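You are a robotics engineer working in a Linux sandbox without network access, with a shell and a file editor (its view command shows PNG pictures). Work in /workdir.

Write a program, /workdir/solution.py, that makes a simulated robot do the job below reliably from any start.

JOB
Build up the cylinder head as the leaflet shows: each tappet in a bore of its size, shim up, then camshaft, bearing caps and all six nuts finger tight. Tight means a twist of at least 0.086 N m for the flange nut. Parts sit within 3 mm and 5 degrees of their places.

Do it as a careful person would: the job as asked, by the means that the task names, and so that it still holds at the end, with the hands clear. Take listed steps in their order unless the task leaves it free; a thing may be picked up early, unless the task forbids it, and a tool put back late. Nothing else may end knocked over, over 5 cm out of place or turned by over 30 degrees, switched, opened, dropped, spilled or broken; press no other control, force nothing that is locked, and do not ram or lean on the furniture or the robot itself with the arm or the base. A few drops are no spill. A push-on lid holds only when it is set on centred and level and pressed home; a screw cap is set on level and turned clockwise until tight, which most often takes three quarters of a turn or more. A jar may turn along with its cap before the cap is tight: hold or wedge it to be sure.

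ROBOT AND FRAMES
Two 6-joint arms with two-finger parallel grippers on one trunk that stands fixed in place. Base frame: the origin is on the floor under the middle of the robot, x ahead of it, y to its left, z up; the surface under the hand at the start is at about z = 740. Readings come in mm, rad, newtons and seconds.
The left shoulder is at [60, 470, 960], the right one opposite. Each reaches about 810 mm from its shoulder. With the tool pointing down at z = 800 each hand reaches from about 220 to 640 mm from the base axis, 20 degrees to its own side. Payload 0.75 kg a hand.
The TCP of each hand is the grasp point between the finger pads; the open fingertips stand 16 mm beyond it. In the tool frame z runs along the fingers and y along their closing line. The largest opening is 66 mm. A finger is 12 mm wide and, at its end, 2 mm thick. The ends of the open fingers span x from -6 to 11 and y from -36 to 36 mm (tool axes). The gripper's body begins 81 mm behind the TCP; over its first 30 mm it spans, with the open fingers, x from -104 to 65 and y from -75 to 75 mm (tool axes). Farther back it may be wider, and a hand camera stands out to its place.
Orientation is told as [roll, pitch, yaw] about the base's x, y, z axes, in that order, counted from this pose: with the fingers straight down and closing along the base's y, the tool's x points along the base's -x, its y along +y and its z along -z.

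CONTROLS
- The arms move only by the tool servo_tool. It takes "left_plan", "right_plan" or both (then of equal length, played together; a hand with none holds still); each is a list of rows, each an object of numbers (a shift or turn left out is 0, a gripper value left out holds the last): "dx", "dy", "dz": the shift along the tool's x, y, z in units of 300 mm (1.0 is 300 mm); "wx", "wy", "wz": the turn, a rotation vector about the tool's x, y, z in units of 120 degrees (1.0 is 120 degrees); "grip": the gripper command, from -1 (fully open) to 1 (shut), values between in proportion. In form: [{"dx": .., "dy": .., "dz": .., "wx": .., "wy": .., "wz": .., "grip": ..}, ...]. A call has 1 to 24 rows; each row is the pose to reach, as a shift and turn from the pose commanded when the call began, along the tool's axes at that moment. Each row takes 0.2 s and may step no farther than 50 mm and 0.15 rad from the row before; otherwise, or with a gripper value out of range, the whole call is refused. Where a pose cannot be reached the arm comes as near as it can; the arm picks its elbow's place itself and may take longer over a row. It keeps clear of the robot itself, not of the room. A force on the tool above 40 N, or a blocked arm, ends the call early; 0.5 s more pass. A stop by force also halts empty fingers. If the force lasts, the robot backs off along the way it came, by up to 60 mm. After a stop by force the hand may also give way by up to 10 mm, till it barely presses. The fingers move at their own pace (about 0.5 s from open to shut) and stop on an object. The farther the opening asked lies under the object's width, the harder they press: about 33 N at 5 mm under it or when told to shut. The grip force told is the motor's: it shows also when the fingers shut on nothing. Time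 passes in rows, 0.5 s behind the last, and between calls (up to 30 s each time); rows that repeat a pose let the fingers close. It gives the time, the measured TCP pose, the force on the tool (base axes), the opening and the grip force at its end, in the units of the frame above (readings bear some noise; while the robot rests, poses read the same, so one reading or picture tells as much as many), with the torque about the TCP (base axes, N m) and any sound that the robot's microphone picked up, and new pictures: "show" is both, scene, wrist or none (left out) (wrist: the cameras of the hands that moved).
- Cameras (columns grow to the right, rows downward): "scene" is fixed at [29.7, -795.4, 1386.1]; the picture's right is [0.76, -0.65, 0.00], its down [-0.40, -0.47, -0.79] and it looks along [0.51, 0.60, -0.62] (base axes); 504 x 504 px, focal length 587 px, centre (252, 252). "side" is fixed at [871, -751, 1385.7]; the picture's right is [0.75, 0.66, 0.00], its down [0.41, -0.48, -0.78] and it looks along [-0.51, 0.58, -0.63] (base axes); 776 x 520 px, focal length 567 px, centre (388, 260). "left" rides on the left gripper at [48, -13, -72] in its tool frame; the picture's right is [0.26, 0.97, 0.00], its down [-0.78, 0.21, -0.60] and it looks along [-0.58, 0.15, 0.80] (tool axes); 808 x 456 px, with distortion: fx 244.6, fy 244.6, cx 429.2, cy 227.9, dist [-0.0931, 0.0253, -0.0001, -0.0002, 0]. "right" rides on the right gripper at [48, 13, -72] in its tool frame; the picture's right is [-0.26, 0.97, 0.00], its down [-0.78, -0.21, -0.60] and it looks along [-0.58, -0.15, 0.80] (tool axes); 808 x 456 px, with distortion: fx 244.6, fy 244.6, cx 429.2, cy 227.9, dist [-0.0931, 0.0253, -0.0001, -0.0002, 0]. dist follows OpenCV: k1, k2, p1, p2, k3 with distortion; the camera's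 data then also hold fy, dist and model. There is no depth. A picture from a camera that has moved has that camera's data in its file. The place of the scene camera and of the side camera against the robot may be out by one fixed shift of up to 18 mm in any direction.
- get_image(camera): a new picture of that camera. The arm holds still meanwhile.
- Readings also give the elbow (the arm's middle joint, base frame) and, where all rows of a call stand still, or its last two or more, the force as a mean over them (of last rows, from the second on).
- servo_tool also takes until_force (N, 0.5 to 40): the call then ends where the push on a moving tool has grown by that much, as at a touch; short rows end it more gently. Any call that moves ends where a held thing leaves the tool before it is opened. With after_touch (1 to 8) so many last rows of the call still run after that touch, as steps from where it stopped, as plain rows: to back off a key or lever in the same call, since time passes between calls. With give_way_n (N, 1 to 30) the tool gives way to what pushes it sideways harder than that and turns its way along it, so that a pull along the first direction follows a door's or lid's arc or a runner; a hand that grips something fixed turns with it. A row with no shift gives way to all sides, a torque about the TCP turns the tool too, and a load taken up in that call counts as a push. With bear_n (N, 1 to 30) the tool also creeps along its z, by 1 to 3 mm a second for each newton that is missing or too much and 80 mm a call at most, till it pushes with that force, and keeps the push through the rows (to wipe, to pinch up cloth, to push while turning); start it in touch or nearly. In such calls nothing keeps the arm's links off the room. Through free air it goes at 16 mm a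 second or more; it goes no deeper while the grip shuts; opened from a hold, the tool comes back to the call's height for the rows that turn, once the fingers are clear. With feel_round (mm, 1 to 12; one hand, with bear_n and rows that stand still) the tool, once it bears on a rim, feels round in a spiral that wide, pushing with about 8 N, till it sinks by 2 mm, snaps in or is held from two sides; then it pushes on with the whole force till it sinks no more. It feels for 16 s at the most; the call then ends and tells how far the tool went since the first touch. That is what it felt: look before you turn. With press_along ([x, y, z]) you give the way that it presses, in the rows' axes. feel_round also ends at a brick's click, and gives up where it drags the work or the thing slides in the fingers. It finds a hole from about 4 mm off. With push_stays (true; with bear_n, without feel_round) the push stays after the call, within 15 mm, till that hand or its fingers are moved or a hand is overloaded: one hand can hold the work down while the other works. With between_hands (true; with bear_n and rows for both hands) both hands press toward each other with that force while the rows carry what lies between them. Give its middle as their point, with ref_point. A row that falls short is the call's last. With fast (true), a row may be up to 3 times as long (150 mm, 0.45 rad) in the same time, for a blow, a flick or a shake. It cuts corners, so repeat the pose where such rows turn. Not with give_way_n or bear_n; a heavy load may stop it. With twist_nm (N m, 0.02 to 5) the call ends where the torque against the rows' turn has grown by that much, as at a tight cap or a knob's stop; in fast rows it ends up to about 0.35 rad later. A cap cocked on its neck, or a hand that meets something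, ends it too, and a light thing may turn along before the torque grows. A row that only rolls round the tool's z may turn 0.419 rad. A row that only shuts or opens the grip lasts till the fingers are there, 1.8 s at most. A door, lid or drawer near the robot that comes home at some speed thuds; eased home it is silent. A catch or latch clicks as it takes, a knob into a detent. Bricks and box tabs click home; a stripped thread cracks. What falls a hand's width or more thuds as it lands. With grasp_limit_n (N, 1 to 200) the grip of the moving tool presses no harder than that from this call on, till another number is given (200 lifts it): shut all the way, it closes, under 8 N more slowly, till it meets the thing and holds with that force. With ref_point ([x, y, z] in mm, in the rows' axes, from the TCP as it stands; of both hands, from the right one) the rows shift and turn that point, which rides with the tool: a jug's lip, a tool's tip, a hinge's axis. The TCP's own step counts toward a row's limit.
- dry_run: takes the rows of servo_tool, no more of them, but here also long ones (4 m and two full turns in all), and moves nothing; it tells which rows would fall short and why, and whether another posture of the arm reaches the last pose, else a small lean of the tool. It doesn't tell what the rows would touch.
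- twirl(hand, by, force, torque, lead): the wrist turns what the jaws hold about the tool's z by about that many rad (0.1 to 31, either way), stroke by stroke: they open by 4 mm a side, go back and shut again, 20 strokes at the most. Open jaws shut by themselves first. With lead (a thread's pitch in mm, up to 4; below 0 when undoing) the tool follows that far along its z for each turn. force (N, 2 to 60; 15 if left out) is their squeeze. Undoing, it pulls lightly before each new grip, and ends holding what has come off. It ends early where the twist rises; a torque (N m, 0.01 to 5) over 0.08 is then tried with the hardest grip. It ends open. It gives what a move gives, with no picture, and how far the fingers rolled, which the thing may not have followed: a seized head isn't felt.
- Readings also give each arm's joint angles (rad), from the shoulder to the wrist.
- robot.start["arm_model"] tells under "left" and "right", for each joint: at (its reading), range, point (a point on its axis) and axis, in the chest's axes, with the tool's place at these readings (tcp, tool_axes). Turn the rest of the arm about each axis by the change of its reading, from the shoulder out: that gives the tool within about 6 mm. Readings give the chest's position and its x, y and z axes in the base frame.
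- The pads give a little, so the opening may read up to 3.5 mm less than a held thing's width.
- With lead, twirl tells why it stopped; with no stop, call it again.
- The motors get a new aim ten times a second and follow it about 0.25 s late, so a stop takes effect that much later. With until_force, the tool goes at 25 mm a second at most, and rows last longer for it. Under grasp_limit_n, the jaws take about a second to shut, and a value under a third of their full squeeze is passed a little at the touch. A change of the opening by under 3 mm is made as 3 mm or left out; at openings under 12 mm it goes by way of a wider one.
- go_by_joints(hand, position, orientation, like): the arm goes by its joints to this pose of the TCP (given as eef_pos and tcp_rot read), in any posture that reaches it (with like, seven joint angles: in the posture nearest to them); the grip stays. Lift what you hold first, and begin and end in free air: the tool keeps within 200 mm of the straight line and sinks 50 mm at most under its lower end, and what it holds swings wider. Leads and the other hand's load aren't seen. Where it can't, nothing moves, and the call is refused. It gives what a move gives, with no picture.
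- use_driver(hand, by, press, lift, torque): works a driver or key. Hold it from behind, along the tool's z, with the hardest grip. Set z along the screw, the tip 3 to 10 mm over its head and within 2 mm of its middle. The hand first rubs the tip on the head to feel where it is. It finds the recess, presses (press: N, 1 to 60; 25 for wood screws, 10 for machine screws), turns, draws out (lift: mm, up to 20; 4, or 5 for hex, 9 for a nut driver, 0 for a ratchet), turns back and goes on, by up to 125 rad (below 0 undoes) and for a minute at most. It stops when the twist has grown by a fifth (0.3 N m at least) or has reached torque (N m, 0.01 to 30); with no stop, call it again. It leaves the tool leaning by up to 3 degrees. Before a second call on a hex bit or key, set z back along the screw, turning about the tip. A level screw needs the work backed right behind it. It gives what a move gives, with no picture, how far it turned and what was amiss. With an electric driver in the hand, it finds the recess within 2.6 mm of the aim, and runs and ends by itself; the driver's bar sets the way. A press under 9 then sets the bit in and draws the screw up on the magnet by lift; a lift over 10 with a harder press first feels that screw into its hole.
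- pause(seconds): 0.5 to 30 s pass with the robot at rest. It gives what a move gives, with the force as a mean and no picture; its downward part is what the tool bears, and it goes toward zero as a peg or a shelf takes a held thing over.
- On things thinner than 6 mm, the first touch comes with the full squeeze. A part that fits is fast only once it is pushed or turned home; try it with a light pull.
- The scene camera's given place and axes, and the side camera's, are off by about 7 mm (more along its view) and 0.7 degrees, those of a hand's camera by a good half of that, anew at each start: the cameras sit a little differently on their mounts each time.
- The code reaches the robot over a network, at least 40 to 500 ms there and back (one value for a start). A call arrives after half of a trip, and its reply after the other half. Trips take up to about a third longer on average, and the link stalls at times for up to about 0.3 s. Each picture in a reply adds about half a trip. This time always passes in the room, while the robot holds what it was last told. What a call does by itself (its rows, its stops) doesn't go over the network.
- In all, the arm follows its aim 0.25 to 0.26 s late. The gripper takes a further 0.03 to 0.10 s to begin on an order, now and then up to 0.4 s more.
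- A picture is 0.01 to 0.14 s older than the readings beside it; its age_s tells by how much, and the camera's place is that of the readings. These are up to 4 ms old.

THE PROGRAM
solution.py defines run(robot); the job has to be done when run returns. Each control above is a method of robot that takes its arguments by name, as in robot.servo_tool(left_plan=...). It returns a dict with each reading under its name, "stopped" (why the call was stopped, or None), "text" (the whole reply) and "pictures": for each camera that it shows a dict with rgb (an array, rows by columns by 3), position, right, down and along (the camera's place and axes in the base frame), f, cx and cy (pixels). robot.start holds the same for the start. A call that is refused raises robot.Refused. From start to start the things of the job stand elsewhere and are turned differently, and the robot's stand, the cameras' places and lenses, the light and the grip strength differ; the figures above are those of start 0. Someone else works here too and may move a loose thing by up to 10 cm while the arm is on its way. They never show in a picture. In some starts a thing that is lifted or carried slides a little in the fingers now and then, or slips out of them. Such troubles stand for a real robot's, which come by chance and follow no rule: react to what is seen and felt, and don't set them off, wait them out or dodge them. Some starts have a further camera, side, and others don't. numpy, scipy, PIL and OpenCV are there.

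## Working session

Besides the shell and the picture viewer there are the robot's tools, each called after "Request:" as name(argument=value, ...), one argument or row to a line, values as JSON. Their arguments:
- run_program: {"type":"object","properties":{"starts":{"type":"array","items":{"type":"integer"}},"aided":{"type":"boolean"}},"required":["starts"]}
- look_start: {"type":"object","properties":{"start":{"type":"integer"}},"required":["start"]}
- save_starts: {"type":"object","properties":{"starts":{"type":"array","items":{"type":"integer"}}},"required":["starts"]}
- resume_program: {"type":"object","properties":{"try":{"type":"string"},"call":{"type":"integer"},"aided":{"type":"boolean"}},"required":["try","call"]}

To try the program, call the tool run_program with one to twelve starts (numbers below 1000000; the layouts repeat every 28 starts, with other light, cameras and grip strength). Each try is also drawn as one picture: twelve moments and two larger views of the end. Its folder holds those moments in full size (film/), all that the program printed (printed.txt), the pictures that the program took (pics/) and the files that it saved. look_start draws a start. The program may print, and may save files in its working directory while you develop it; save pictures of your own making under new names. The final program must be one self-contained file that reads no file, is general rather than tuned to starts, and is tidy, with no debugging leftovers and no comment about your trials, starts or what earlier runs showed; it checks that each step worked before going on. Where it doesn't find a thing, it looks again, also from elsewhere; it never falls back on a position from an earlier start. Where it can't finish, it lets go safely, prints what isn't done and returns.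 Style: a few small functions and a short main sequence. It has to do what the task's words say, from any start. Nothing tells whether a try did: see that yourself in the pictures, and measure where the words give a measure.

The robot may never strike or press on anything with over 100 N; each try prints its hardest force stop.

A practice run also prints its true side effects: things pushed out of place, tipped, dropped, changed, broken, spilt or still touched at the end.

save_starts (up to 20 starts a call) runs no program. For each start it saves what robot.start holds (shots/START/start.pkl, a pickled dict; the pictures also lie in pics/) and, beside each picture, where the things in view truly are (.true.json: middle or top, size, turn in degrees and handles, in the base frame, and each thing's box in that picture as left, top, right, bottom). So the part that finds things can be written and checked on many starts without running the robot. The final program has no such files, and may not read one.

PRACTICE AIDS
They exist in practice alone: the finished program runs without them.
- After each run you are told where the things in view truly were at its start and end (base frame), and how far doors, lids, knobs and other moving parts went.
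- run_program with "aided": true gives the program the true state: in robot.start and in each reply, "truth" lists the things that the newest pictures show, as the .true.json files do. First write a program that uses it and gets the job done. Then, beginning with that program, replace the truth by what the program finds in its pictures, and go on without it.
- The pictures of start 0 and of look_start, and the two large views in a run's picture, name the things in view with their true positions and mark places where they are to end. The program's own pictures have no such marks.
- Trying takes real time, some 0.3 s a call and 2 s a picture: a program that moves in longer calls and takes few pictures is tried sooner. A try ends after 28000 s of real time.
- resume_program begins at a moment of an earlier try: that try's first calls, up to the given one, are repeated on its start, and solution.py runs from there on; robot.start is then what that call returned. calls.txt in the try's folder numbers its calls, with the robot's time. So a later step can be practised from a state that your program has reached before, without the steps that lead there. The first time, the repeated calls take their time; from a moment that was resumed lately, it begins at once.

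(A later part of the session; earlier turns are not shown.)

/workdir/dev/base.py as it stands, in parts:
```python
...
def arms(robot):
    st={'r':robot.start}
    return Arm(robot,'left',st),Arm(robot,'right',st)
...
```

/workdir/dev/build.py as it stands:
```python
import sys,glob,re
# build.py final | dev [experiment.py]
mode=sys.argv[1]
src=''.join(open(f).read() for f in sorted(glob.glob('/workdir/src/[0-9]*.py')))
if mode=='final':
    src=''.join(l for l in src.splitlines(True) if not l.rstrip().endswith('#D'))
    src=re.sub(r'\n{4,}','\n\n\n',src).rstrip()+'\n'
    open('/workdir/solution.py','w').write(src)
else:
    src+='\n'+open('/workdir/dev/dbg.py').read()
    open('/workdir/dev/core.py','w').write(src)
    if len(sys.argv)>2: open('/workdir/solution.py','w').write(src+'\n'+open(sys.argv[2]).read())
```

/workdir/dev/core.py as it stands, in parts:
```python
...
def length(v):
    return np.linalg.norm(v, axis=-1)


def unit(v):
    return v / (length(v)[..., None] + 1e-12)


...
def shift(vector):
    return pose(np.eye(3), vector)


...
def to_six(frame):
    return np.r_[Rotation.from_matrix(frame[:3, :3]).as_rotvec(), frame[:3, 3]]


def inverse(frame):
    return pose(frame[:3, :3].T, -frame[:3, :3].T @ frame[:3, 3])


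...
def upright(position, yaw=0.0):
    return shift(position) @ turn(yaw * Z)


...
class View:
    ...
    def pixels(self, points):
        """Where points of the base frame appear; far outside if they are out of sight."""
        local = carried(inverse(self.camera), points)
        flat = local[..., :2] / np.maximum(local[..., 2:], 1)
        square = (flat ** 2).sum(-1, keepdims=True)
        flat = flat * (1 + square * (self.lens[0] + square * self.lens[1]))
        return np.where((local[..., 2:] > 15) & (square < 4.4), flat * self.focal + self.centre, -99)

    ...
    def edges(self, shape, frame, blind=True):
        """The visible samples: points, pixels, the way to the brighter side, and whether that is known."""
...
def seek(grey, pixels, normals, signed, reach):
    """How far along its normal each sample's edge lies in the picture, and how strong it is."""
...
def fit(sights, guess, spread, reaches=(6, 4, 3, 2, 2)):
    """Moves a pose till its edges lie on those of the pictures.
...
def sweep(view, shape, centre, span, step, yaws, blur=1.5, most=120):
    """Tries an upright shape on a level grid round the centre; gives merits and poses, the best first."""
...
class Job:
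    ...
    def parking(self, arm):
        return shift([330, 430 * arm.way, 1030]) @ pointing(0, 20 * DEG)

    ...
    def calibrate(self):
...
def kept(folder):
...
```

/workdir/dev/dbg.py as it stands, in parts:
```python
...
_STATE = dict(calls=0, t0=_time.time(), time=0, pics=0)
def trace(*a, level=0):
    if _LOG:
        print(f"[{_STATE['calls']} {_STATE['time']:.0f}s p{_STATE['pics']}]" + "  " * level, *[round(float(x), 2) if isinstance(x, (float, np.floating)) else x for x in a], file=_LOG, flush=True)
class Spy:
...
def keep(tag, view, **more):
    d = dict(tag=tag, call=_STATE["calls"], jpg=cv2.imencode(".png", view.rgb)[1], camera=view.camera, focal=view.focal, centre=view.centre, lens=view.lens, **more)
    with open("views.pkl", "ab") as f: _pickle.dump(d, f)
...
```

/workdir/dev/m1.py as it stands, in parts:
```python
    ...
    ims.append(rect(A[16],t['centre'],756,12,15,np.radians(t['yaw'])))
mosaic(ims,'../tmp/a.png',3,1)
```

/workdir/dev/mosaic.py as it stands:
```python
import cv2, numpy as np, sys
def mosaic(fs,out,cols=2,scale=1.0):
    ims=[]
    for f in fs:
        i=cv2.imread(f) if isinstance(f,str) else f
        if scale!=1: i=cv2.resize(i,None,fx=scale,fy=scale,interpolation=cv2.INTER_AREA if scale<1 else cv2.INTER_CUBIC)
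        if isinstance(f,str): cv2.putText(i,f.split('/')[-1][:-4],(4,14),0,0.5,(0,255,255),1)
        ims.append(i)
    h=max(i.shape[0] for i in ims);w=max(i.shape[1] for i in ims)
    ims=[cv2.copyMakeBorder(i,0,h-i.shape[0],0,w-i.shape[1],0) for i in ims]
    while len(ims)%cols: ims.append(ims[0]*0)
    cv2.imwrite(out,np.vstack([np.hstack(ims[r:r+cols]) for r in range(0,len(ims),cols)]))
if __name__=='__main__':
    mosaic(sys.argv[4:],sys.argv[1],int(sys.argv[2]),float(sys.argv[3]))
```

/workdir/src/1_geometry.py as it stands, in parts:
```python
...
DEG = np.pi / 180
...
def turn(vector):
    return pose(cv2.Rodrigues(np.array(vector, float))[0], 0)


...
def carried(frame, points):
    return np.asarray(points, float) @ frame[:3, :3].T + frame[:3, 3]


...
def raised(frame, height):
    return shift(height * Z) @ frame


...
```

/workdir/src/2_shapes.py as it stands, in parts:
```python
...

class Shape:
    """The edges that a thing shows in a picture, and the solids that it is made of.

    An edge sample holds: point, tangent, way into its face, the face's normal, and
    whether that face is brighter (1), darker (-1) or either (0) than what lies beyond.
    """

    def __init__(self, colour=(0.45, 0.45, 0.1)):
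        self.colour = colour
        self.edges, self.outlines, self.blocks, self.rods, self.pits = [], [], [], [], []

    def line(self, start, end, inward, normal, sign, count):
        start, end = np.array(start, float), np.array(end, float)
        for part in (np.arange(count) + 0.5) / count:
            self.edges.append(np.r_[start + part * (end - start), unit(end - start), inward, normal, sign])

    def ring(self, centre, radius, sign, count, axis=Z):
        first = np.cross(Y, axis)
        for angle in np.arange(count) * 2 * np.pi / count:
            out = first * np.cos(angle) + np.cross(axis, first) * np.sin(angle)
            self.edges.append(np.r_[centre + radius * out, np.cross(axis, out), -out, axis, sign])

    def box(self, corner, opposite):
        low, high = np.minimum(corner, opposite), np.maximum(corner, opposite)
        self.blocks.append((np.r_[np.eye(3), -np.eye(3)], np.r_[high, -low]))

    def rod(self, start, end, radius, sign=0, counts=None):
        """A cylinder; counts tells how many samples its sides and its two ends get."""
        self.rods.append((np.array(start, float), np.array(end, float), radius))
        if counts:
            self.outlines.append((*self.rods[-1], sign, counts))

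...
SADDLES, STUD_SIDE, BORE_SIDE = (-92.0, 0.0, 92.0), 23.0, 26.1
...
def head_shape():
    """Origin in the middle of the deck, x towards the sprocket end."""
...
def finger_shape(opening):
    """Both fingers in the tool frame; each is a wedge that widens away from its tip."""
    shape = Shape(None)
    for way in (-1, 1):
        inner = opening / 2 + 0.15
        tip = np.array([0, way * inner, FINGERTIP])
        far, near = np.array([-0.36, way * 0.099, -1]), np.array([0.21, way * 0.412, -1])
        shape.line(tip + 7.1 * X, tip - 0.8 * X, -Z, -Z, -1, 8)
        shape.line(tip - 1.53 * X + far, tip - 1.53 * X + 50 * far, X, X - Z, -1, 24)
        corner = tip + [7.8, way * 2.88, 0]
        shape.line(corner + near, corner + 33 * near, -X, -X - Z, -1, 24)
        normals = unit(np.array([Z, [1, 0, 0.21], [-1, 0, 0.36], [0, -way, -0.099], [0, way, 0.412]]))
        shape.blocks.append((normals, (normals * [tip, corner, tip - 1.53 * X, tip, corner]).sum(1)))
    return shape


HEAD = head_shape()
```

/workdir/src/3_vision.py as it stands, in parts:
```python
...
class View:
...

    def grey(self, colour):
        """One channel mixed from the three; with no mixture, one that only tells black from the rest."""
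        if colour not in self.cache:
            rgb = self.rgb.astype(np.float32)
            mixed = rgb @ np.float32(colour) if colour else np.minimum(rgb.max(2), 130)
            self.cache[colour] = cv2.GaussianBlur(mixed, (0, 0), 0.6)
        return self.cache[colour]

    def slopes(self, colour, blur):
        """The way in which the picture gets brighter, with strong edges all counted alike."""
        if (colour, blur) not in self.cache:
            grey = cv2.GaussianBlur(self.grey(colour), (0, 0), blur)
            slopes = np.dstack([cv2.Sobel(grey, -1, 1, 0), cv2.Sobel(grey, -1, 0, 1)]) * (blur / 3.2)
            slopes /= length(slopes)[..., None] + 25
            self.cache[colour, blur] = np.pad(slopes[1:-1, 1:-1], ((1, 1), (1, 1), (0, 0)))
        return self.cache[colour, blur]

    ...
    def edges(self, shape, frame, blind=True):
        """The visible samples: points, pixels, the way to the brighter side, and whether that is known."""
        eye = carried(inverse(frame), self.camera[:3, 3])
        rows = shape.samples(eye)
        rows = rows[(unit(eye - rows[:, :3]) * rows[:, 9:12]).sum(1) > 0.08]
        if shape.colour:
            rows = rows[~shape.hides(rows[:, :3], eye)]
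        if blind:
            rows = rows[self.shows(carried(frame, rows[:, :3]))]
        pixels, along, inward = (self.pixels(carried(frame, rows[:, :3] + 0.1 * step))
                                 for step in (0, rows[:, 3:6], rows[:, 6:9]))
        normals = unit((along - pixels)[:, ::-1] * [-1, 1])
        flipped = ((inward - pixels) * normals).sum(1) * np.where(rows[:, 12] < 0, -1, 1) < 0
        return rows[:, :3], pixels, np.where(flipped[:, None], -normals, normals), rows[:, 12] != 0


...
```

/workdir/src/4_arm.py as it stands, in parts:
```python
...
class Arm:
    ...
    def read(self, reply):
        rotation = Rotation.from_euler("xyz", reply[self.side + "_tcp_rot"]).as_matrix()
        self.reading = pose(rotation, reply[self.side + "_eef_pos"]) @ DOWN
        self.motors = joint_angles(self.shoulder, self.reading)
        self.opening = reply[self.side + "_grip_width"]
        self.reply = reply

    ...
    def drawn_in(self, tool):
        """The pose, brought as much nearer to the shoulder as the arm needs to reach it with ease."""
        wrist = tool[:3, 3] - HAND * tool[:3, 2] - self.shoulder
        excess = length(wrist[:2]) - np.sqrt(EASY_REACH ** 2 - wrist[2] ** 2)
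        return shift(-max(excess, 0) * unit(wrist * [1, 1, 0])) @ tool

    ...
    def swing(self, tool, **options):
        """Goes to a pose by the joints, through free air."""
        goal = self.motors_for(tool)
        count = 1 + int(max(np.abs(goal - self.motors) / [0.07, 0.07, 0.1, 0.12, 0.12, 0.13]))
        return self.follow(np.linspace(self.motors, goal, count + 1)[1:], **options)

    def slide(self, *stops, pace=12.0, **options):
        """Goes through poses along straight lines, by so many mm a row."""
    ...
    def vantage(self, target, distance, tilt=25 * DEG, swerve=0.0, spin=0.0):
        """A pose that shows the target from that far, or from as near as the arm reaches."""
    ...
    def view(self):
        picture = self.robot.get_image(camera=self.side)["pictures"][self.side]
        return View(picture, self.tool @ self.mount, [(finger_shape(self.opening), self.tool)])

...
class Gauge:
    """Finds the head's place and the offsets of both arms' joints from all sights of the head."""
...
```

View /workdir/tmp/a.png

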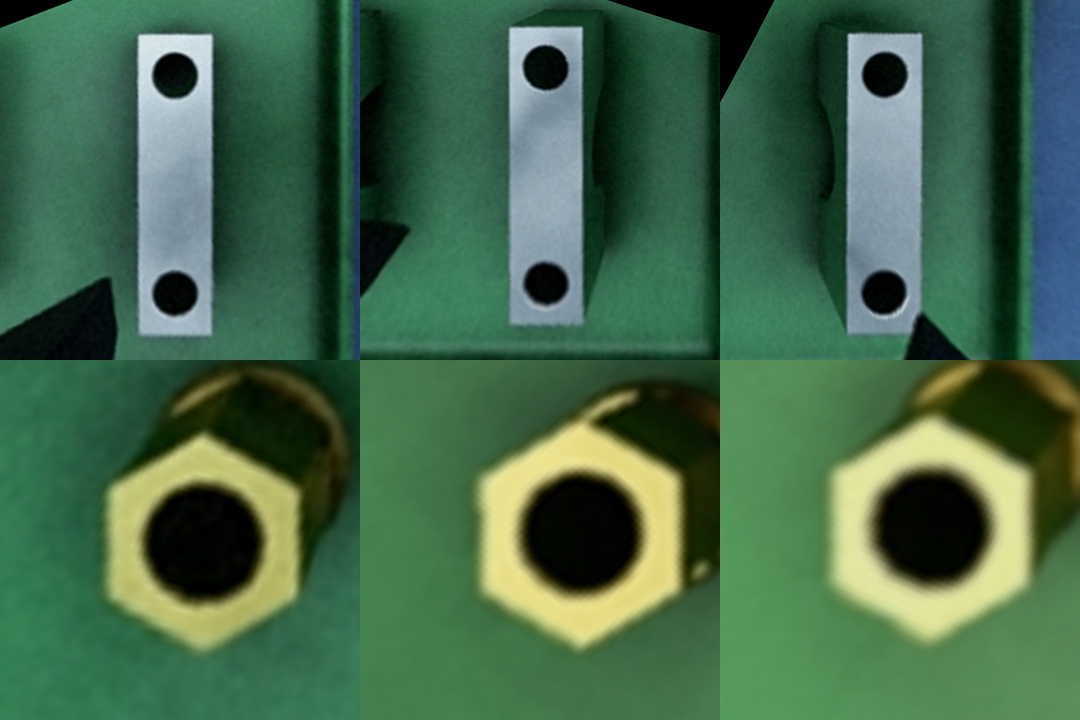

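```bash
cd /workdir; python3 - <<'E'
s=open('src/2_shapes.py').read()
s=s.replace('''class Shape:
''','''def brightness(rgb):
    return rgb @ np.float32([0.45, 0.45, 0.1])


def whiteness(rgb):
    return rgb.min(2)


def warmth(rgb):
    return rgb[..., 0]


def not_black(rgb):
    return np.minimum(rgb.max(2), 130)


class Shape:
''')
s=s.replace('colour=(0.45, 0.45, 0.1)','colour=brightness').replace('Shape(None)','Shape(not_black)')
s=s.replace('''HEAD = head_shape()
''','''def tappet_shape(radius, shim):
    shape = Shape(whiteness)
    shape.rod(0 * Z, 27 * Z, radius)
    shape.ring(27 * Z, radius, 1, 36)
    shape.ring(27 * Z, shim, -1, 36)
    return shape


def cap_shape():
    shape = Shape(whiteness)
    shape.box([-7.75, -31, 0], [7.75, 31, 20])
    for way in (-1, 1):
        shape.line([way * 7.75, -31, 20], [way * 7.75, 31, 20], -way * X, Z, 1, 20)
        shape.line([-7.75, way * 31, 20], [7.75, way * 31, 20], -way * Y, Z, 1, 8)
        shape.ring(np.array([0, way * STUD_SIDE, 20]), 4.75, -1, 16)
    return shape


def nut_shape():
    shape = Shape(warmth)
    shape.rod(0 * Z, 12 * Z, 6.5)
    shape.ring(12 * Z, 4, -1, 30)
    for side in range(6):
        out, along = turn(side * 60 * DEG * Z)[:3, :2].T
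        shape.line(6.5 * out - 3.2 * along + 12 * Z, 6.5 * out + 3.2 * along + 12 * Z, -out, Z, 1, 5)
    return shape


HEAD = head_shape()
''')
open('src/2_shapes.py','w').write(s)
s=open('src/3_vision.py').read()
old=s[s.index('    def grey('):s.index('    def slopes(')]
s=s.replace(old,'''    def grey(self, colour):
        if colour not in self.cache:
            self.cache[colour] = cv2.GaussianBlur(colour(self.rgb.astype(np.float32)), (0, 0), 0.6)
        return self.cache[colour]

''')
s=s.replace('''        if shape.colour:
''','''        if shape.colour is not not_black:
''')
open('src/3_vision.py','w').write(s)
E
cat >> dev/dbg.py <<'E'
def save(job, name):
    d = dict(arms=[{k: getattr(a, k) for k in ("offsets", "sag", "command", "mount")} for a in job.arms], head=job.head,
             sights=[(job.arms.index(a), m, s) for a, m, s in job.gauge.sights], more={k: v for k, v in vars(job).items() if k not in ("robot", "arms", "left", "right", "gauge")}, calls=_STATE["calls"])
    _pickle.dump(d, open(name + ".pkl", "wb")); trace("SAVED", name, _STATE["calls"])
def load(robot, path):
    d = _pickle.load(open(path, "rb"))
    robot.start.setdefault("pictures", {})
    for s in ("left", "right"): robot.start["pictures"].setdefault(s, dict(right=X, down=Y, along=Z, position=Z))
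    job = Job(robot); _STATE["calls"] = d["calls"]
    for a, v in zip(job.arms, d["arms"]): vars(a).update(v)
    job.gauge = Gauge(job.arms, d["head"]); job.gauge.sights = [(job.arms[i], m, s) for i, m, s in d["sights"]]
    vars(job).update(d["more"]); return job
def things(truth, name):
    return sorted({tuple(t["centre"]): t for t in truth if name in t["name"]}.values(), key=lambda t: t["centre"])
E
cat > dev/x3.py <<'E'
def run(robot):
    robot=Spy(robot);job=Job(robot);job.calibrate()
    truth=robot.start['truth'];get=lambda n:things(truth,n)
    def shoot(arm,tag,target,dist,tilt,swerve,spin=0,low=800):
        T=arm.vantage(np.array(target,float),dist,tilt*DEG,swerve*DEG,spin*DEG)
        z=min(carried(T,[[3,0,17],[60,0,-80],[0,33,17],[0,-33,17]])[:,2])
        if z<low: T=arm.drawn_in(raised(T,low-z))
        U=arm.drawn_in(raised(T,max(0,930-T[2,3])))
        arm.swing(U);arm.slide(T)
        keep(tag,arm.view(),tool=arm.tool,opening=arm.opening,target=target,head=job.head,truth=list(truth))
        arm.slide(U)
    L,R=job.arms
    c=np.mean([t['centre'] for t in get('tappet')],0)
    for d,tilt,sw in ((250,10,0),(140,0,0),(140,15,40),(140,15,-40)): shoot(L,'red',c,d,tilt,sw)
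    L.swing(job.parking(L))
    c=np.mean([t['centre'] for t in get('nut')+get('cap')],0)
    for d,tilt,sw in ((250,10,0),(130,0,0),(130,15,50),(130,15,-50)): shoot(R,'green',c,d,tilt,sw)
    c=get('camshaft')[0];ax=np.array([np.cos(np.radians(c['yaw'])),np.sin(np.radians(c['yaw'])),0])
    for u in (100,0,-100):
        for tilt,sw in ((0,-40),(10,20)): shoot(R,'camshaft',c['centre']+u*ax,180,tilt,sw,low=900)
    R.swing(job.parking(R));save(job,'a')
E
python3 dev/build.py dev dev/x3.py
```

```text
(no output)
```

Request:
run_program(
  starts=[24,0,27],
  aided=true,
)

```text
start 24: the program ran to its end; ended at 151 s after 94 calls; force stops 0; side effects: none; picture: runs/012_start24/film.png
truly, at the start (base frame, mm): large tappet middle [446.0, 215.0, 757.0], turned -78.0 degrees; small tappet middle [461.0, 146.0, 757.0], turned -78.0 degrees; large tappet middle [400.0, 133.0, 757.0], turned -78.0 degrees; small tappet middle [507.0, 227.0, 757.0], turned -78.0 degrees; large tappet middle [386.0, 202.0, 757.0], turned -78.0 degrees; small tappet middle [521.0, 159.0, 757.0], turned -78.0 degrees; camshaft middle [284.0, -154.0, 780.0], turned -103.0 degrees; bearing cap middle [513.0, -390.0, 754.0], turned -95.0 degrees; bearing cap middle [508.0, -447.0, 754.0], turned -95.0 degrees; bearing cap middle [503.0, -505.0, 754.0], turned -95.0 degrees; flange nut middle [434.0, -383.0, 750.0], turned -95.0 degrees; flange nut middle [388.0, -379.0, 750.0], turned -95.0 degrees; flange nut middle [429.0, -440.0, 750.0], turned -95.0 degrees; flange nut middle [383.0, -436.0, 750.0], turned -95.0 degrees; flange nut middle [424.0, -498.0, 750.0], turned -95.0 degrees; flange nut middle [378.0, -494.0, 750.0], turned -95.0 degrees
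truly, at the end (base frame, mm): large tappet middle [446.0, 215.0, 757.0], turned -78.0 degrees; small tappet middle [461.0, 146.0, 757.0], turned -78.0 degrees; large tappet middle [400.0, 133.0, 757.0], turned -78.0 degrees; small tappet middle [507.0, 227.0, 757.0], turned -78.0 degrees; large tappet middle [386.0, 202.0, 757.0], turned -78.0 degrees; small tappet middle [521.0, 159.0, 757.0], turned -78.0 degrees; camshaft middle [284.0, -154.0, 780.0], turned -103.0 degrees; bearing cap middle [513.0, -390.0, 754.0], turned -95.0 degrees; bearing cap middle [508.0, -447.0, 754.0], turned -95.0 degrees; bearing cap middle [503.0, -505.0, 754.0], turned -95.0 degrees; flange nut middle [434.0, -383.0, 750.0], turned -95.0 degrees; flange nut middle [388.0, -379.0, 750.0], turned -95.0 degrees; flange nut middle [399.0, -408.0, 750.0], turned -97.0 degrees; flange nut middle [383.0, -436.0, 750.0], turned -95.0 degrees; flange nut middle [424.0, -498.0, 750.0], turned -95.0 degrees; flange nut middle [378.0, -494.0, 750.0], turned -95.0 degrees

start 0: the program ran to its end; ended at 144 s after 94 calls; force stops 0; side effects: none; picture: runs/012_start0/film.png
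truly, at the start (base frame, mm): large tappet middle [434.0, 218.0, 757.0], turned -73.0 degrees; small tappet middle [455.0, 152.0, 757.0], turned -73.0 degrees; large tappet middle [396.0, 133.0, 757.0], turned -73.0 degrees; small tappet middle [493.0, 237.0, 757.0], turned -73.0 degrees; large tappet middle [375.0, 200.0, 757.0], turned -73.0 degrees; small tappet middle [514.0, 170.0, 757.0], turned -73.0 degrees; camshaft middle [334.0, -122.0, 780.0], turned -93.0 degrees; bearing cap middle [611.0, -399.0, 754.0], turned -104.0 degrees; bearing cap middle [597.0, -455.0, 754.0], turned -104.0 degrees; bearing cap middle [583.0, -511.0, 754.0], turned -104.0 degrees; flange nut middle [534.0, -379.0, 750.0], turned -104.0 degrees; flange nut middle [490.0, -368.0, 750.0], turned -104.0 degrees; flange nut middle [520.0, -436.0, 750.0], turned -104.0 degrees; flange nut middle [475.0, -424.0, 750.0], turned -104.0 degrees; flange nut middle [506.0, -492.0, 750.0], turned -104.0 degrees; flange nut middle [461.0, -481.0, 750.0], turned -104.0 degrees
truly, at the end (base frame, mm): large tappet middle [434.0, 218.0, 757.0], turned -73.0 degrees; small tappet middle [455.0, 152.0, 757.0], turned -73.0 degrees; large tappet middle [396.0, 133.0, 757.0], turned -73.0 degrees; small tappet middle [493.0, 237.0, 757.0], turned -73.0 degrees; large tappet middle [375.0, 200.0, 757.0], turned -73.0 degrees; small tappet middle [514.0, 170.0, 757.0], turned -73.0 degrees; camshaft middle [334.0, -122.0, 780.0], turned -93.0 degrees; bearing cap middle [611.0, -399.0, 754.0], turned -104.0 degrees; bearing cap middle [597.0, -455.0, 754.0], turned -104.0 degrees; bearing cap middle [583.0, -511.0, 754.0], turned -104.0 degrees; flange nut middle [534.0, -379.0, 750.0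], turned -104.0 degrees; flange nut middle [490.0, -368.0, 750.0], turned -104.0 degrees; flange nut middle [520.0, -436.0, 750.0], turned -104.0 degrees; flange nut middle [475.0, -424.0, 750.0], turned -104.0 degrees; flange nut middle [506.0, -492.0, 750.0], turned -104.0 degrees; flange nut middle [461.0, -481.0, 750.0], turned -104.0 degrees

start 27: the program ran to its end; ended at 149 s after 94 calls; force stops 0; side effects: none; picture: runs/012_start27/film.png
truly, at the start (base frame, mm): large tappet middle [534.0, 360.0, 757.0], turned -96.0 degrees; small tappet middle [526.0, 291.0, 757.0], turned -96.0 degrees; large tappet middle [464.0, 298.0, 757.0], turned -96.0 degrees; small tappet middle [595.0, 354.0, 757.0], turned -96.0 degrees; large tappet middle [472.0, 367.0, 757.0], turned -96.0 degrees; small tappet middle [588.0, 284.0, 757.0], turned -96.0 degrees; camshaft middle [445.0, 21.0, 780.0], turned -86.0 degrees; bearing cap middle [642.0, -226.0, 754.0], turned -78.0 degrees; bearing cap middle [654.0, -282.0, 754.0], turned -78.0 degrees; bearing cap middle [665.0, -339.0, 754.0], turned -78.0 degrees; flange nut middle [565.0, -241.0, 750.0], turned -78.0 degrees; flange nut middle [520.0, -251.0, 750.0], turned -78.0 degrees; flange nut middle [576.0, -298.0, 750.0], turned -78.0 degrees; flange nut middle [531.0, -307.0, 750.0], turned -78.0 degrees; flange nut middle [588.0, -355.0, 750.0], turned -78.0 degrees; flange nut middle [543.0, -364.0, 750.0], turned -78.0 degrees
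truly, at the end (base frame, mm): large tappet middle [534.0, 360.0, 757.0], turned -96.0 degrees; small tappet middle [526.0, 291.0, 757.0], turned -96.0 degrees; large tappet middle [464.0, 298.0, 757.0], turned -96.0 degrees; small tappet middle [595.0, 354.0, 757.0], turned -96.0 degrees; large tappet middle [472.0, 367.0, 757.0], turned -96.0 degrees; small tappet middle [588.0, 284.0, 757.0], turned -96.0 degrees; camshaft middle [445.0, 21.0, 780.0], turned -86.0 degrees; bearing cap middle [642.0, -226.0, 754.0], turned -78.0 degrees; bearing cap middle [654.0, -282.0, 754.0], turned -78.0 degrees; bearing cap middle [665.0, -339.0, 754.0], turned -78.0 degrees; flange nut middle [565.0, -241.0, 750.0], turned -78.0 degrees; flange nut middle [520.0, -251.0, 750.0], turned -78.0 degrees; flange nut middle [576.0, -298.0, 750.0], turned -78.0 degrees; flange nut middle [531.0, -307.0, 750.0], turned -78.0 degrees; flange nut middle [588.0, -355.0, 750.0], turned -78.0 degrees; flange nut middle [543.0, -364.0, 750.0], turned -78.0 degrees
```

```bash
cd /workdir/dev; cat > m2.py <<'E'
from core import *
from mosaic import mosaic
def merged(items,colour):
    S=Shape(colour)
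    for sh,F in items:
        for e in sh.edges: S.edges.append(np.r_[carried(F,e[:3]),(e[3:12].reshape(3,3)@F[:3,:3].T).ravel(),e[12]])
    return S
def gaps(v,sh,F):
    p,px,n,si=v.edges(sh,F)
    if len(p)<8: return None
    g,st=seek(v.grey(sh.colour),px,n,si,2.5)
    k=length(v.pixels(carried(F,p*[1.001,1.001,1]))-px)/(length(p[:,:2])*.001)
    return p[st>15],(g/k)[st>15]
M={'large':tappet_shape(16.4,13.5),'small':tappet_shape(14,11.1),'nut':nut_shape(),'cap':cap_shape()}
ims=[]
for s in (24,0,27):
    V=kept('../runs/012_start%d'%s)
    for v in V[:8]:
        names=('large','small') if v.info['tag']=='red' else ('nut','cap')
        c=np.array(v.info['target']);c[2]=744
        it=[(n,upright([t['centre'][0]-c[0],t['centre'][1]-c[1],0],np.radians(t['yaw']+(90 if n=='cap' else 0)))) for n in names for t in things(v.info['truth'],n)]
        S=merged([(M[n],F) for n,F in it],whiteness if 'large' in names else warmth)
        F=sweep(v,S,c,12,1,[0])[0][1]
        F,share,cnt=fit([(v,S)],F,[.03,.03,.03,10,10,10],(5,4,3,2,2,2))
        o={}
        for n,P in it:
            G,sh,k=fit([(v,M[n])],F@P,[1e-5,1e-5,.05,2,2,1e-3],(3,2,2))
            if sh<.7 or k<40: continue
            p,g=gaps(v,M[n],G);r=length(p[:,:2])
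            if n in('large','small'):
                m=r>r.mean();o.setdefault(n,[]).append([r[m].mean()-g[m].mean(),r[~m].mean()+g[~m].mean()])
            elif n=='nut':
                m=r>5;o.setdefault(n,[]).append([6.5-g[m].mean(),4+g[~m].mean()])
            else:
                side=np.abs(p[:,0])>7.7;end=np.abs(p[:,1])>30.9;h=~side&~end
                q=p[h,:2]-np.c_[0*p[h,0],np.sign(p[h,1])*STUD_SIDE];d=unit(q)
                a=np.linalg.lstsq(np.c_[np.ones(len(d)),d[:,1]*np.sign(p[h,1]),d[:,0],d[:,1]],g[h],rcond=None)[0]
                o.setdefault(n,[]).append([7.75-g[side].mean(),31-g[end].mean(),4.75+a[0],STUD_SIDE+a[1]])
        print(s,v.info['tag'],round(share,2),(to_six(inverse(shift(c))@F)*[57,57,57,1,1,1]).round(1),{n:(len(x),np.median(x,0).round(2).tolist()) for n,x in o.items()})
    if s==0: mosaic([v.rgb[...,::-1].copy() for v in V[8:]],'../tmp/a.png',2,1)
E
python3 m2.py 2>&1 | grep -v Warn
```

```text
24 red 0.99 [ 0.6 -0.2 -0.2  3.9  0.9 -2.4] {'large': (3, [16.26, 13.77]), 'small': (3, [14.04, 10.9])}
24 red 0.74 [-0.1 -0.6 -0.4  3.5  0.2 -2.9] {'small': (2, [13.75, 11.31])}
24 red 0.77 [ 0.6 -0.5 -0.5  4.   0.1 -3.4] {'large': (1, [16.25, 14.01]), 'small': (3, [14.17, 11.18])}
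24 red 0.72 [-0.1 -0.1 -0.3  2.7 -0.5 -2.6] {'small': (2, [13.83, 11.23])}
24 green 0.63 [ 1.3  0.9  0.1  3.4  1.1 -1.2] {'nut': (6, [6.76, 3.75])}
24 green 0.56 [ 0.8 -0.8 -0.1  3.5  0.3 -0.5] {'nut': (4, [6.68, 4.06])}
24 green 0.5 [ 1.   0.  -0.3  3.3  0.4 -1.2] {'nut': (4, [6.63, 4.09])}
24 green 0.44 [ 0.5  0.2 -0.1  2.9  0.3 -0.9] {'nut': (3, [6.67, 3.99])}
0 red 0.93 [ 0.4  0.5  0.  -5.8  2.9 -3.1] {'large': (3, [16.52, 13.35]), 'small': (2, [14.32, 10.47])}
0 red 0.86 [-0.   0.1 -0.1 -6.4  2.4 -4.1] {'large': (1, [16.21, 13.79]), 'small': (3, [13.95, 11.23])}
0 red 0.83 [ 0.1  0.2 -0.1 -6.3  1.8 -3. ] {'large': (1, [16.25, 13.69]), 'small': (3, [14.29, 10.86])}
0 red 0.79 [-0.4  0.5 -0.2 -6.7  2.1 -3.1] {'large': (1, [16.18, 13.76]), 'small': (2, [14.11, 10.95])}
0 green 0.58 [-0.  -0.9  0.1 -2.8  1.6 -3.2] {'nut': (6, [6.8, 3.78])}
0 green 0.48 [-0.7  0.5 -0.2 -4.3  2.1 -3.5] {'nut': (3, [6.64, 4.1])}
0 green 0.42 [ 0.2 -0.6  0.2 -4.   2.1 -3.2] {'nut': (4, [6.67, 4.02])}
0 green 0.56 [ 0.4  0.6 -0.1 -4.2  1.5 -3.9] {'nut': (4, [6.72, 4.09])}
27 red 0.99 [-0.1  0.8  0.2 -1.4  4.9 -3.7] {'large': (3, [16.3, 13.43]), 'small': (3, [14.33, 10.64])}
27 red 0.83 [ 0.5  0.2  0.1 -1.7  4.7 -4.3] {'large': (1, [16.15, 13.76]), 'small': (3, [13.96, 11.31])}
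27 red 0.75 [-0.3  0.1 -0.  -1.3  4.5 -3.3] {'large': (1, [16.3, 13.74]), 'small': (2, [13.95, 11.15])}
27 red 0.8 [-0.2  0.3  0.2 -1.3  4.  -3.9] {'large': (1, [16.19, 13.8]), 'small': (3, [14.0, 11.15])}
27 green 0.62 [ 0.4  0.9  0.4  3.1  4.8 -2. ] {'nut': (6, [6.74, 3.87])}
27 green 0.54 [-0.4  0.5  0.2  2.1  4.3 -3.3] {'nut': (4, [6.66, 4.13])}
27 green 0.51 [ 0.6  1.1  0.5  2.9  5.  -3.4] {'nut': (4, [6.66, 4.11])}
27 green 0.53 [ 0.4  0.9 -0.1  2.9  4.1 -2.7] {'nut': (4, [6.67, 4.11])}
```

View /workdir/tmp/a.png

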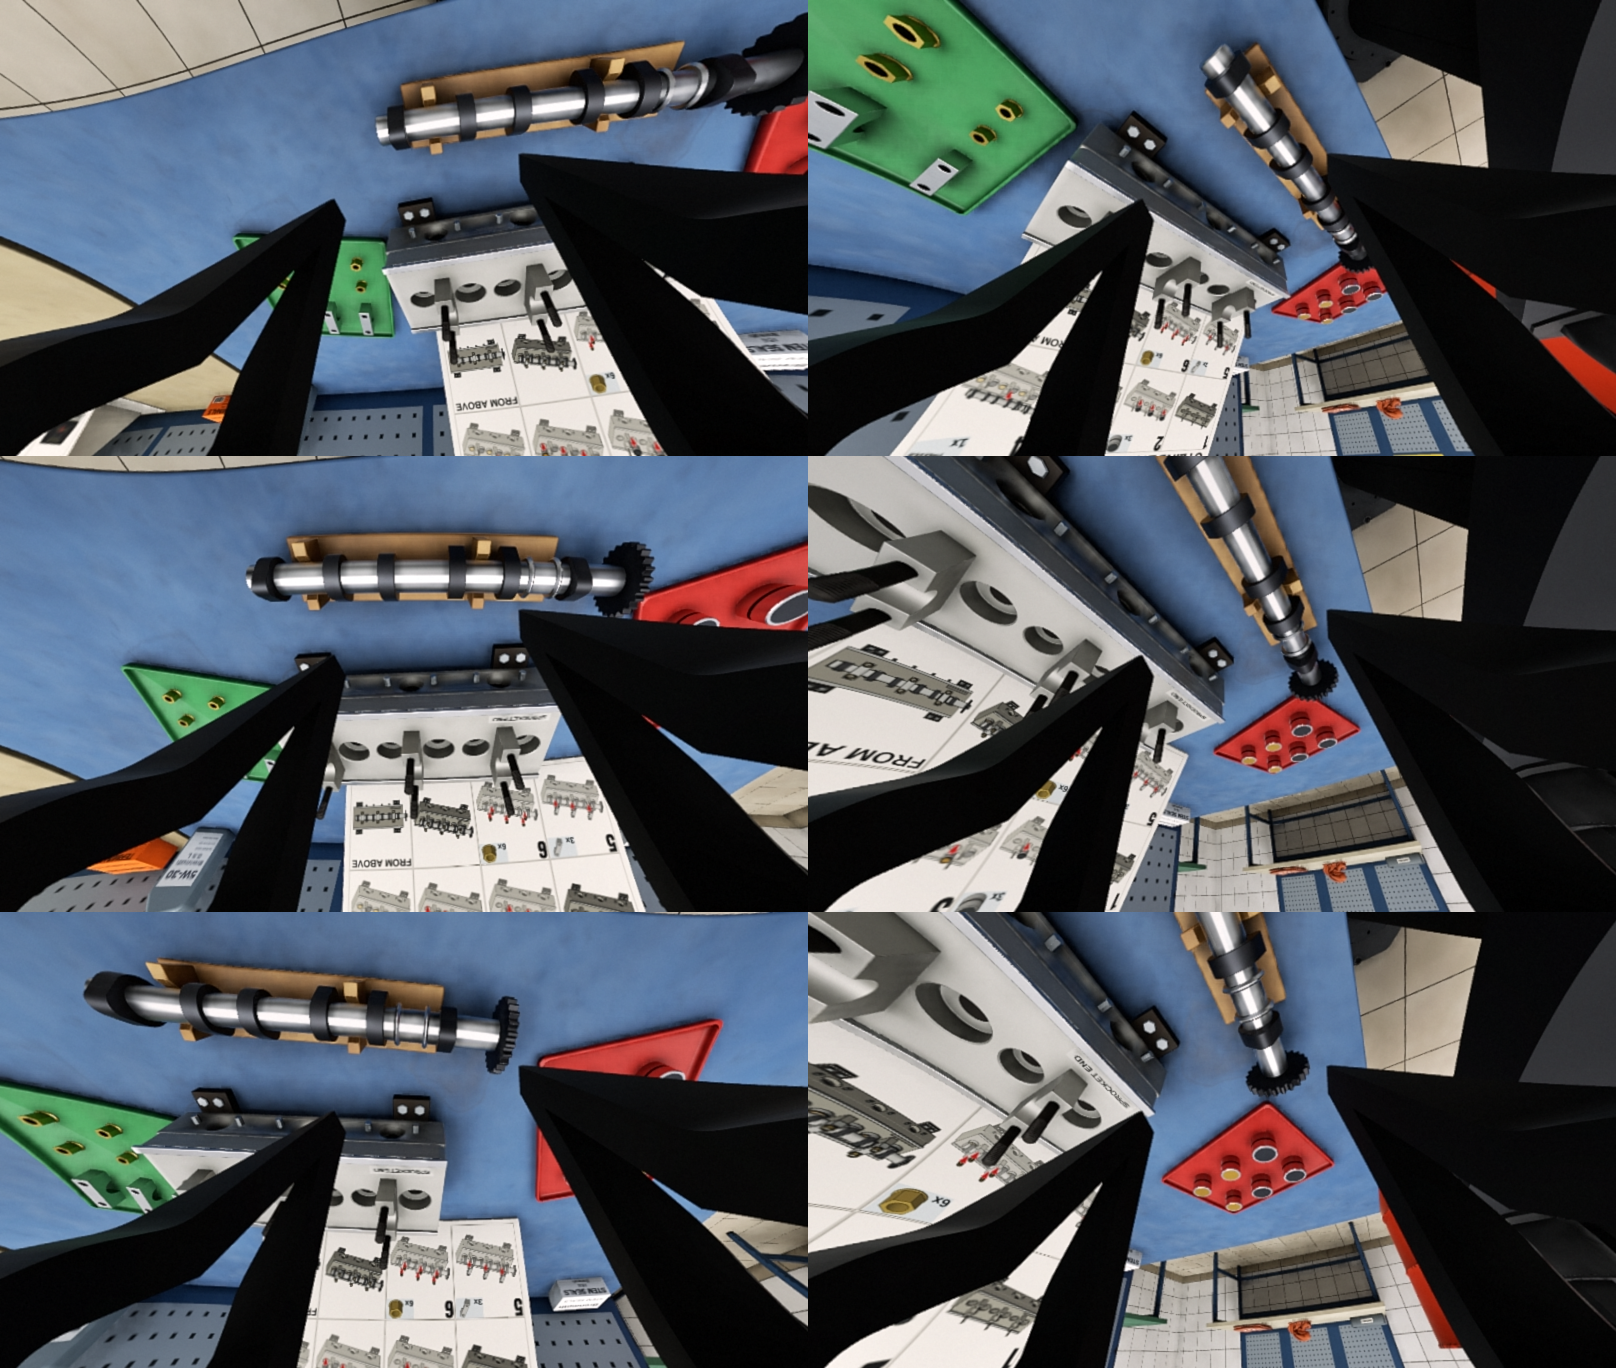

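```bash
cd /workdir/dev; sed -i "s/+(90 if n=='cap' else 0)//; s/for v in V\[:8\]/for v in V[4:8]/" m2.py; python3 m2.py 2>&1 | grep -v Warn | cut -c1-200; cat > m3.py <<'E'
from core import *
from mosaic import mosaic
ims=[]
for s,off in ((0,[-4.5,2.1,-3.3]),(24,[3.3,.3,-2]),(27,[.8,4.5,-3.3])):
    V=kept('../runs/012_start%d'%s)
    c=things(V[0].info['truth'],'camshaft')[0];print(c)
    F=upright(np.array(c['centre'])+off,np.radians(c['yaw']+180))
    for v in ((V[8],V[10],V[12]) if s==0 else (V[10],)):
        eye=carried(inverse(F),v.camera[:3,3]);front=unit(eye*[0,1,1]);side=np.cross(X,front)
        k=4.5;u=np.arange(-170,170,1/k);w=np.arange(-34,34,1/k)
        lift=np.sqrt(np.maximum(144-w**2,0))
        P=u[None,:,None]*X+w[:,None,None]*side+lift[:,None,None]*front
        im=cv2.remap(v.rgb[...,::-1],v.pixels(carried(F,P)).astype(np.float32),None,cv2.INTER_CUBIC)
        im=(255*(im/255.)**.7).astype(np.uint8)
        for x in range(-160,170,10):
            cv2.line(im,(int((x+170)*k),0),(int((x+170)*k),8),(0,255,255));
            if x%20==0: cv2.putText(im,str(x),(int((x+170)*k)-12,22),0,.45,(0,255,255),1)
        for y in range(-30,31,10): cv2.line(im,(0,int((y+34)*k)),(12,int((y+34)*k)),(0,255,255))
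        cv2.putText(im,str(eye.round()),(20,290),0,.5,(255,255,255),1)
        ims.append(im)
mosaic(ims,'../tmp/a.png',1,1)
E
python3 m3.py
```

```text
24 green 0.93 [ 0.8  0.3 -0.   3.5  0.9 -0.7] {'nut': (6, [6.75, 3.76]), 'cap': (3, [8.06, 31.96, 3.87, 23.04])}
24 green 0.89 [ 0.9  0.  -0.1  3.3  0.3 -0.9] {'nut': (4, [6.68, 4.07]), 'cap': (3, [7.9, 31.95, 4.35, 23.0])}
24 green 0.91 [ 1.   0.  -0.2  3.3  0.6 -1.3] {'nut': (4, [6.64, 4.1]), 'cap': (3, [7.98, 32.01, 4.46, 23.19])}
24 green 0.75 [ 0.4  0.  -0.   2.9  0.4 -0.9] {'nut': (3, [6.66, 3.99]), 'cap': (2, [7.95, 31.96, 4.27, 22.9])}
0 green 0.92 [-0.  -0.2  0.  -3.1  1.5 -3.3] {'nut': (6, [6.8, 3.79]), 'cap': (3, [7.96, 31.85, 3.91, 22.95])}
0 green 0.84 [-0.2  0.1 -0.  -4.3  2.  -3.5] {'nut': (3, [6.69, 4.07]), 'cap': (3, [7.84, 31.72, 4.23, 22.87])}
0 green 0.82 [ 0.2 -0.3 -0.1 -4.1  1.9 -3.6] {'nut': (4, [6.69, 4.02]), 'cap': (3, [7.91, 31.62, 4.5, 22.79])}
0 green 0.79 [-0.1 -0.1  0.2 -4.3  1.8 -3.4] {'nut': (4, [6.69, 4.07]), 'cap': (3, [7.88, 31.86, 4.29, 22.87])}
27 green 0.97 [ 0.3  0.2  0.2  3.2  4.7 -1.6] {'nut': (6, [6.72, 3.86]), 'cap': (3, [7.9, 31.81, 3.96, 22.91])}
27 green 0.92 [ 0.1 -0.1  0.2  2.2  4.2 -3.2] {'nut': (4, [6.67, 4.13]), 'cap': (2, [7.81, 31.69, 4.42, 22.86])}
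27 green 0.89 [ 0.6  0.3  0.2  3.   4.8 -2.6] {'nut': (4, [6.63, 4.1]), 'cap': (3, [7.87, 31.93, 4.49, 23.16])}
27 green 0.89 [ 0.2  0.2  0.2  2.7  4.3 -2.4] {'nut': (4, [6.65, 4.09]), 'cap': (2, [7.87, 31.87, 4.38, 22.82])}
{'name': 'camshaft', 'centre': [334.0, -122.0, 780.0], 'size': [307.0, 58.0, 58.0], 'yaw': -93.0, 'tilt': 0, 'foot_top_z': [751.0, 809.0]}
{'name': 'camshaft', 'centre': [284.0, -154.0, 780.0], 'size': [307.0, 58.0, 58.0], 'yaw': -103.0, 'tilt': 0, 'foot_top_z': [751.0, 809.0]}
{'name': 'camshaft', 'centre': [445.0, 21.0, 780.0], 'size': [307.0, 58.0, 58.0], 'yaw': -86.0, 'tilt': 0, 'foot_top_z': [751.0, 809.0]}
```

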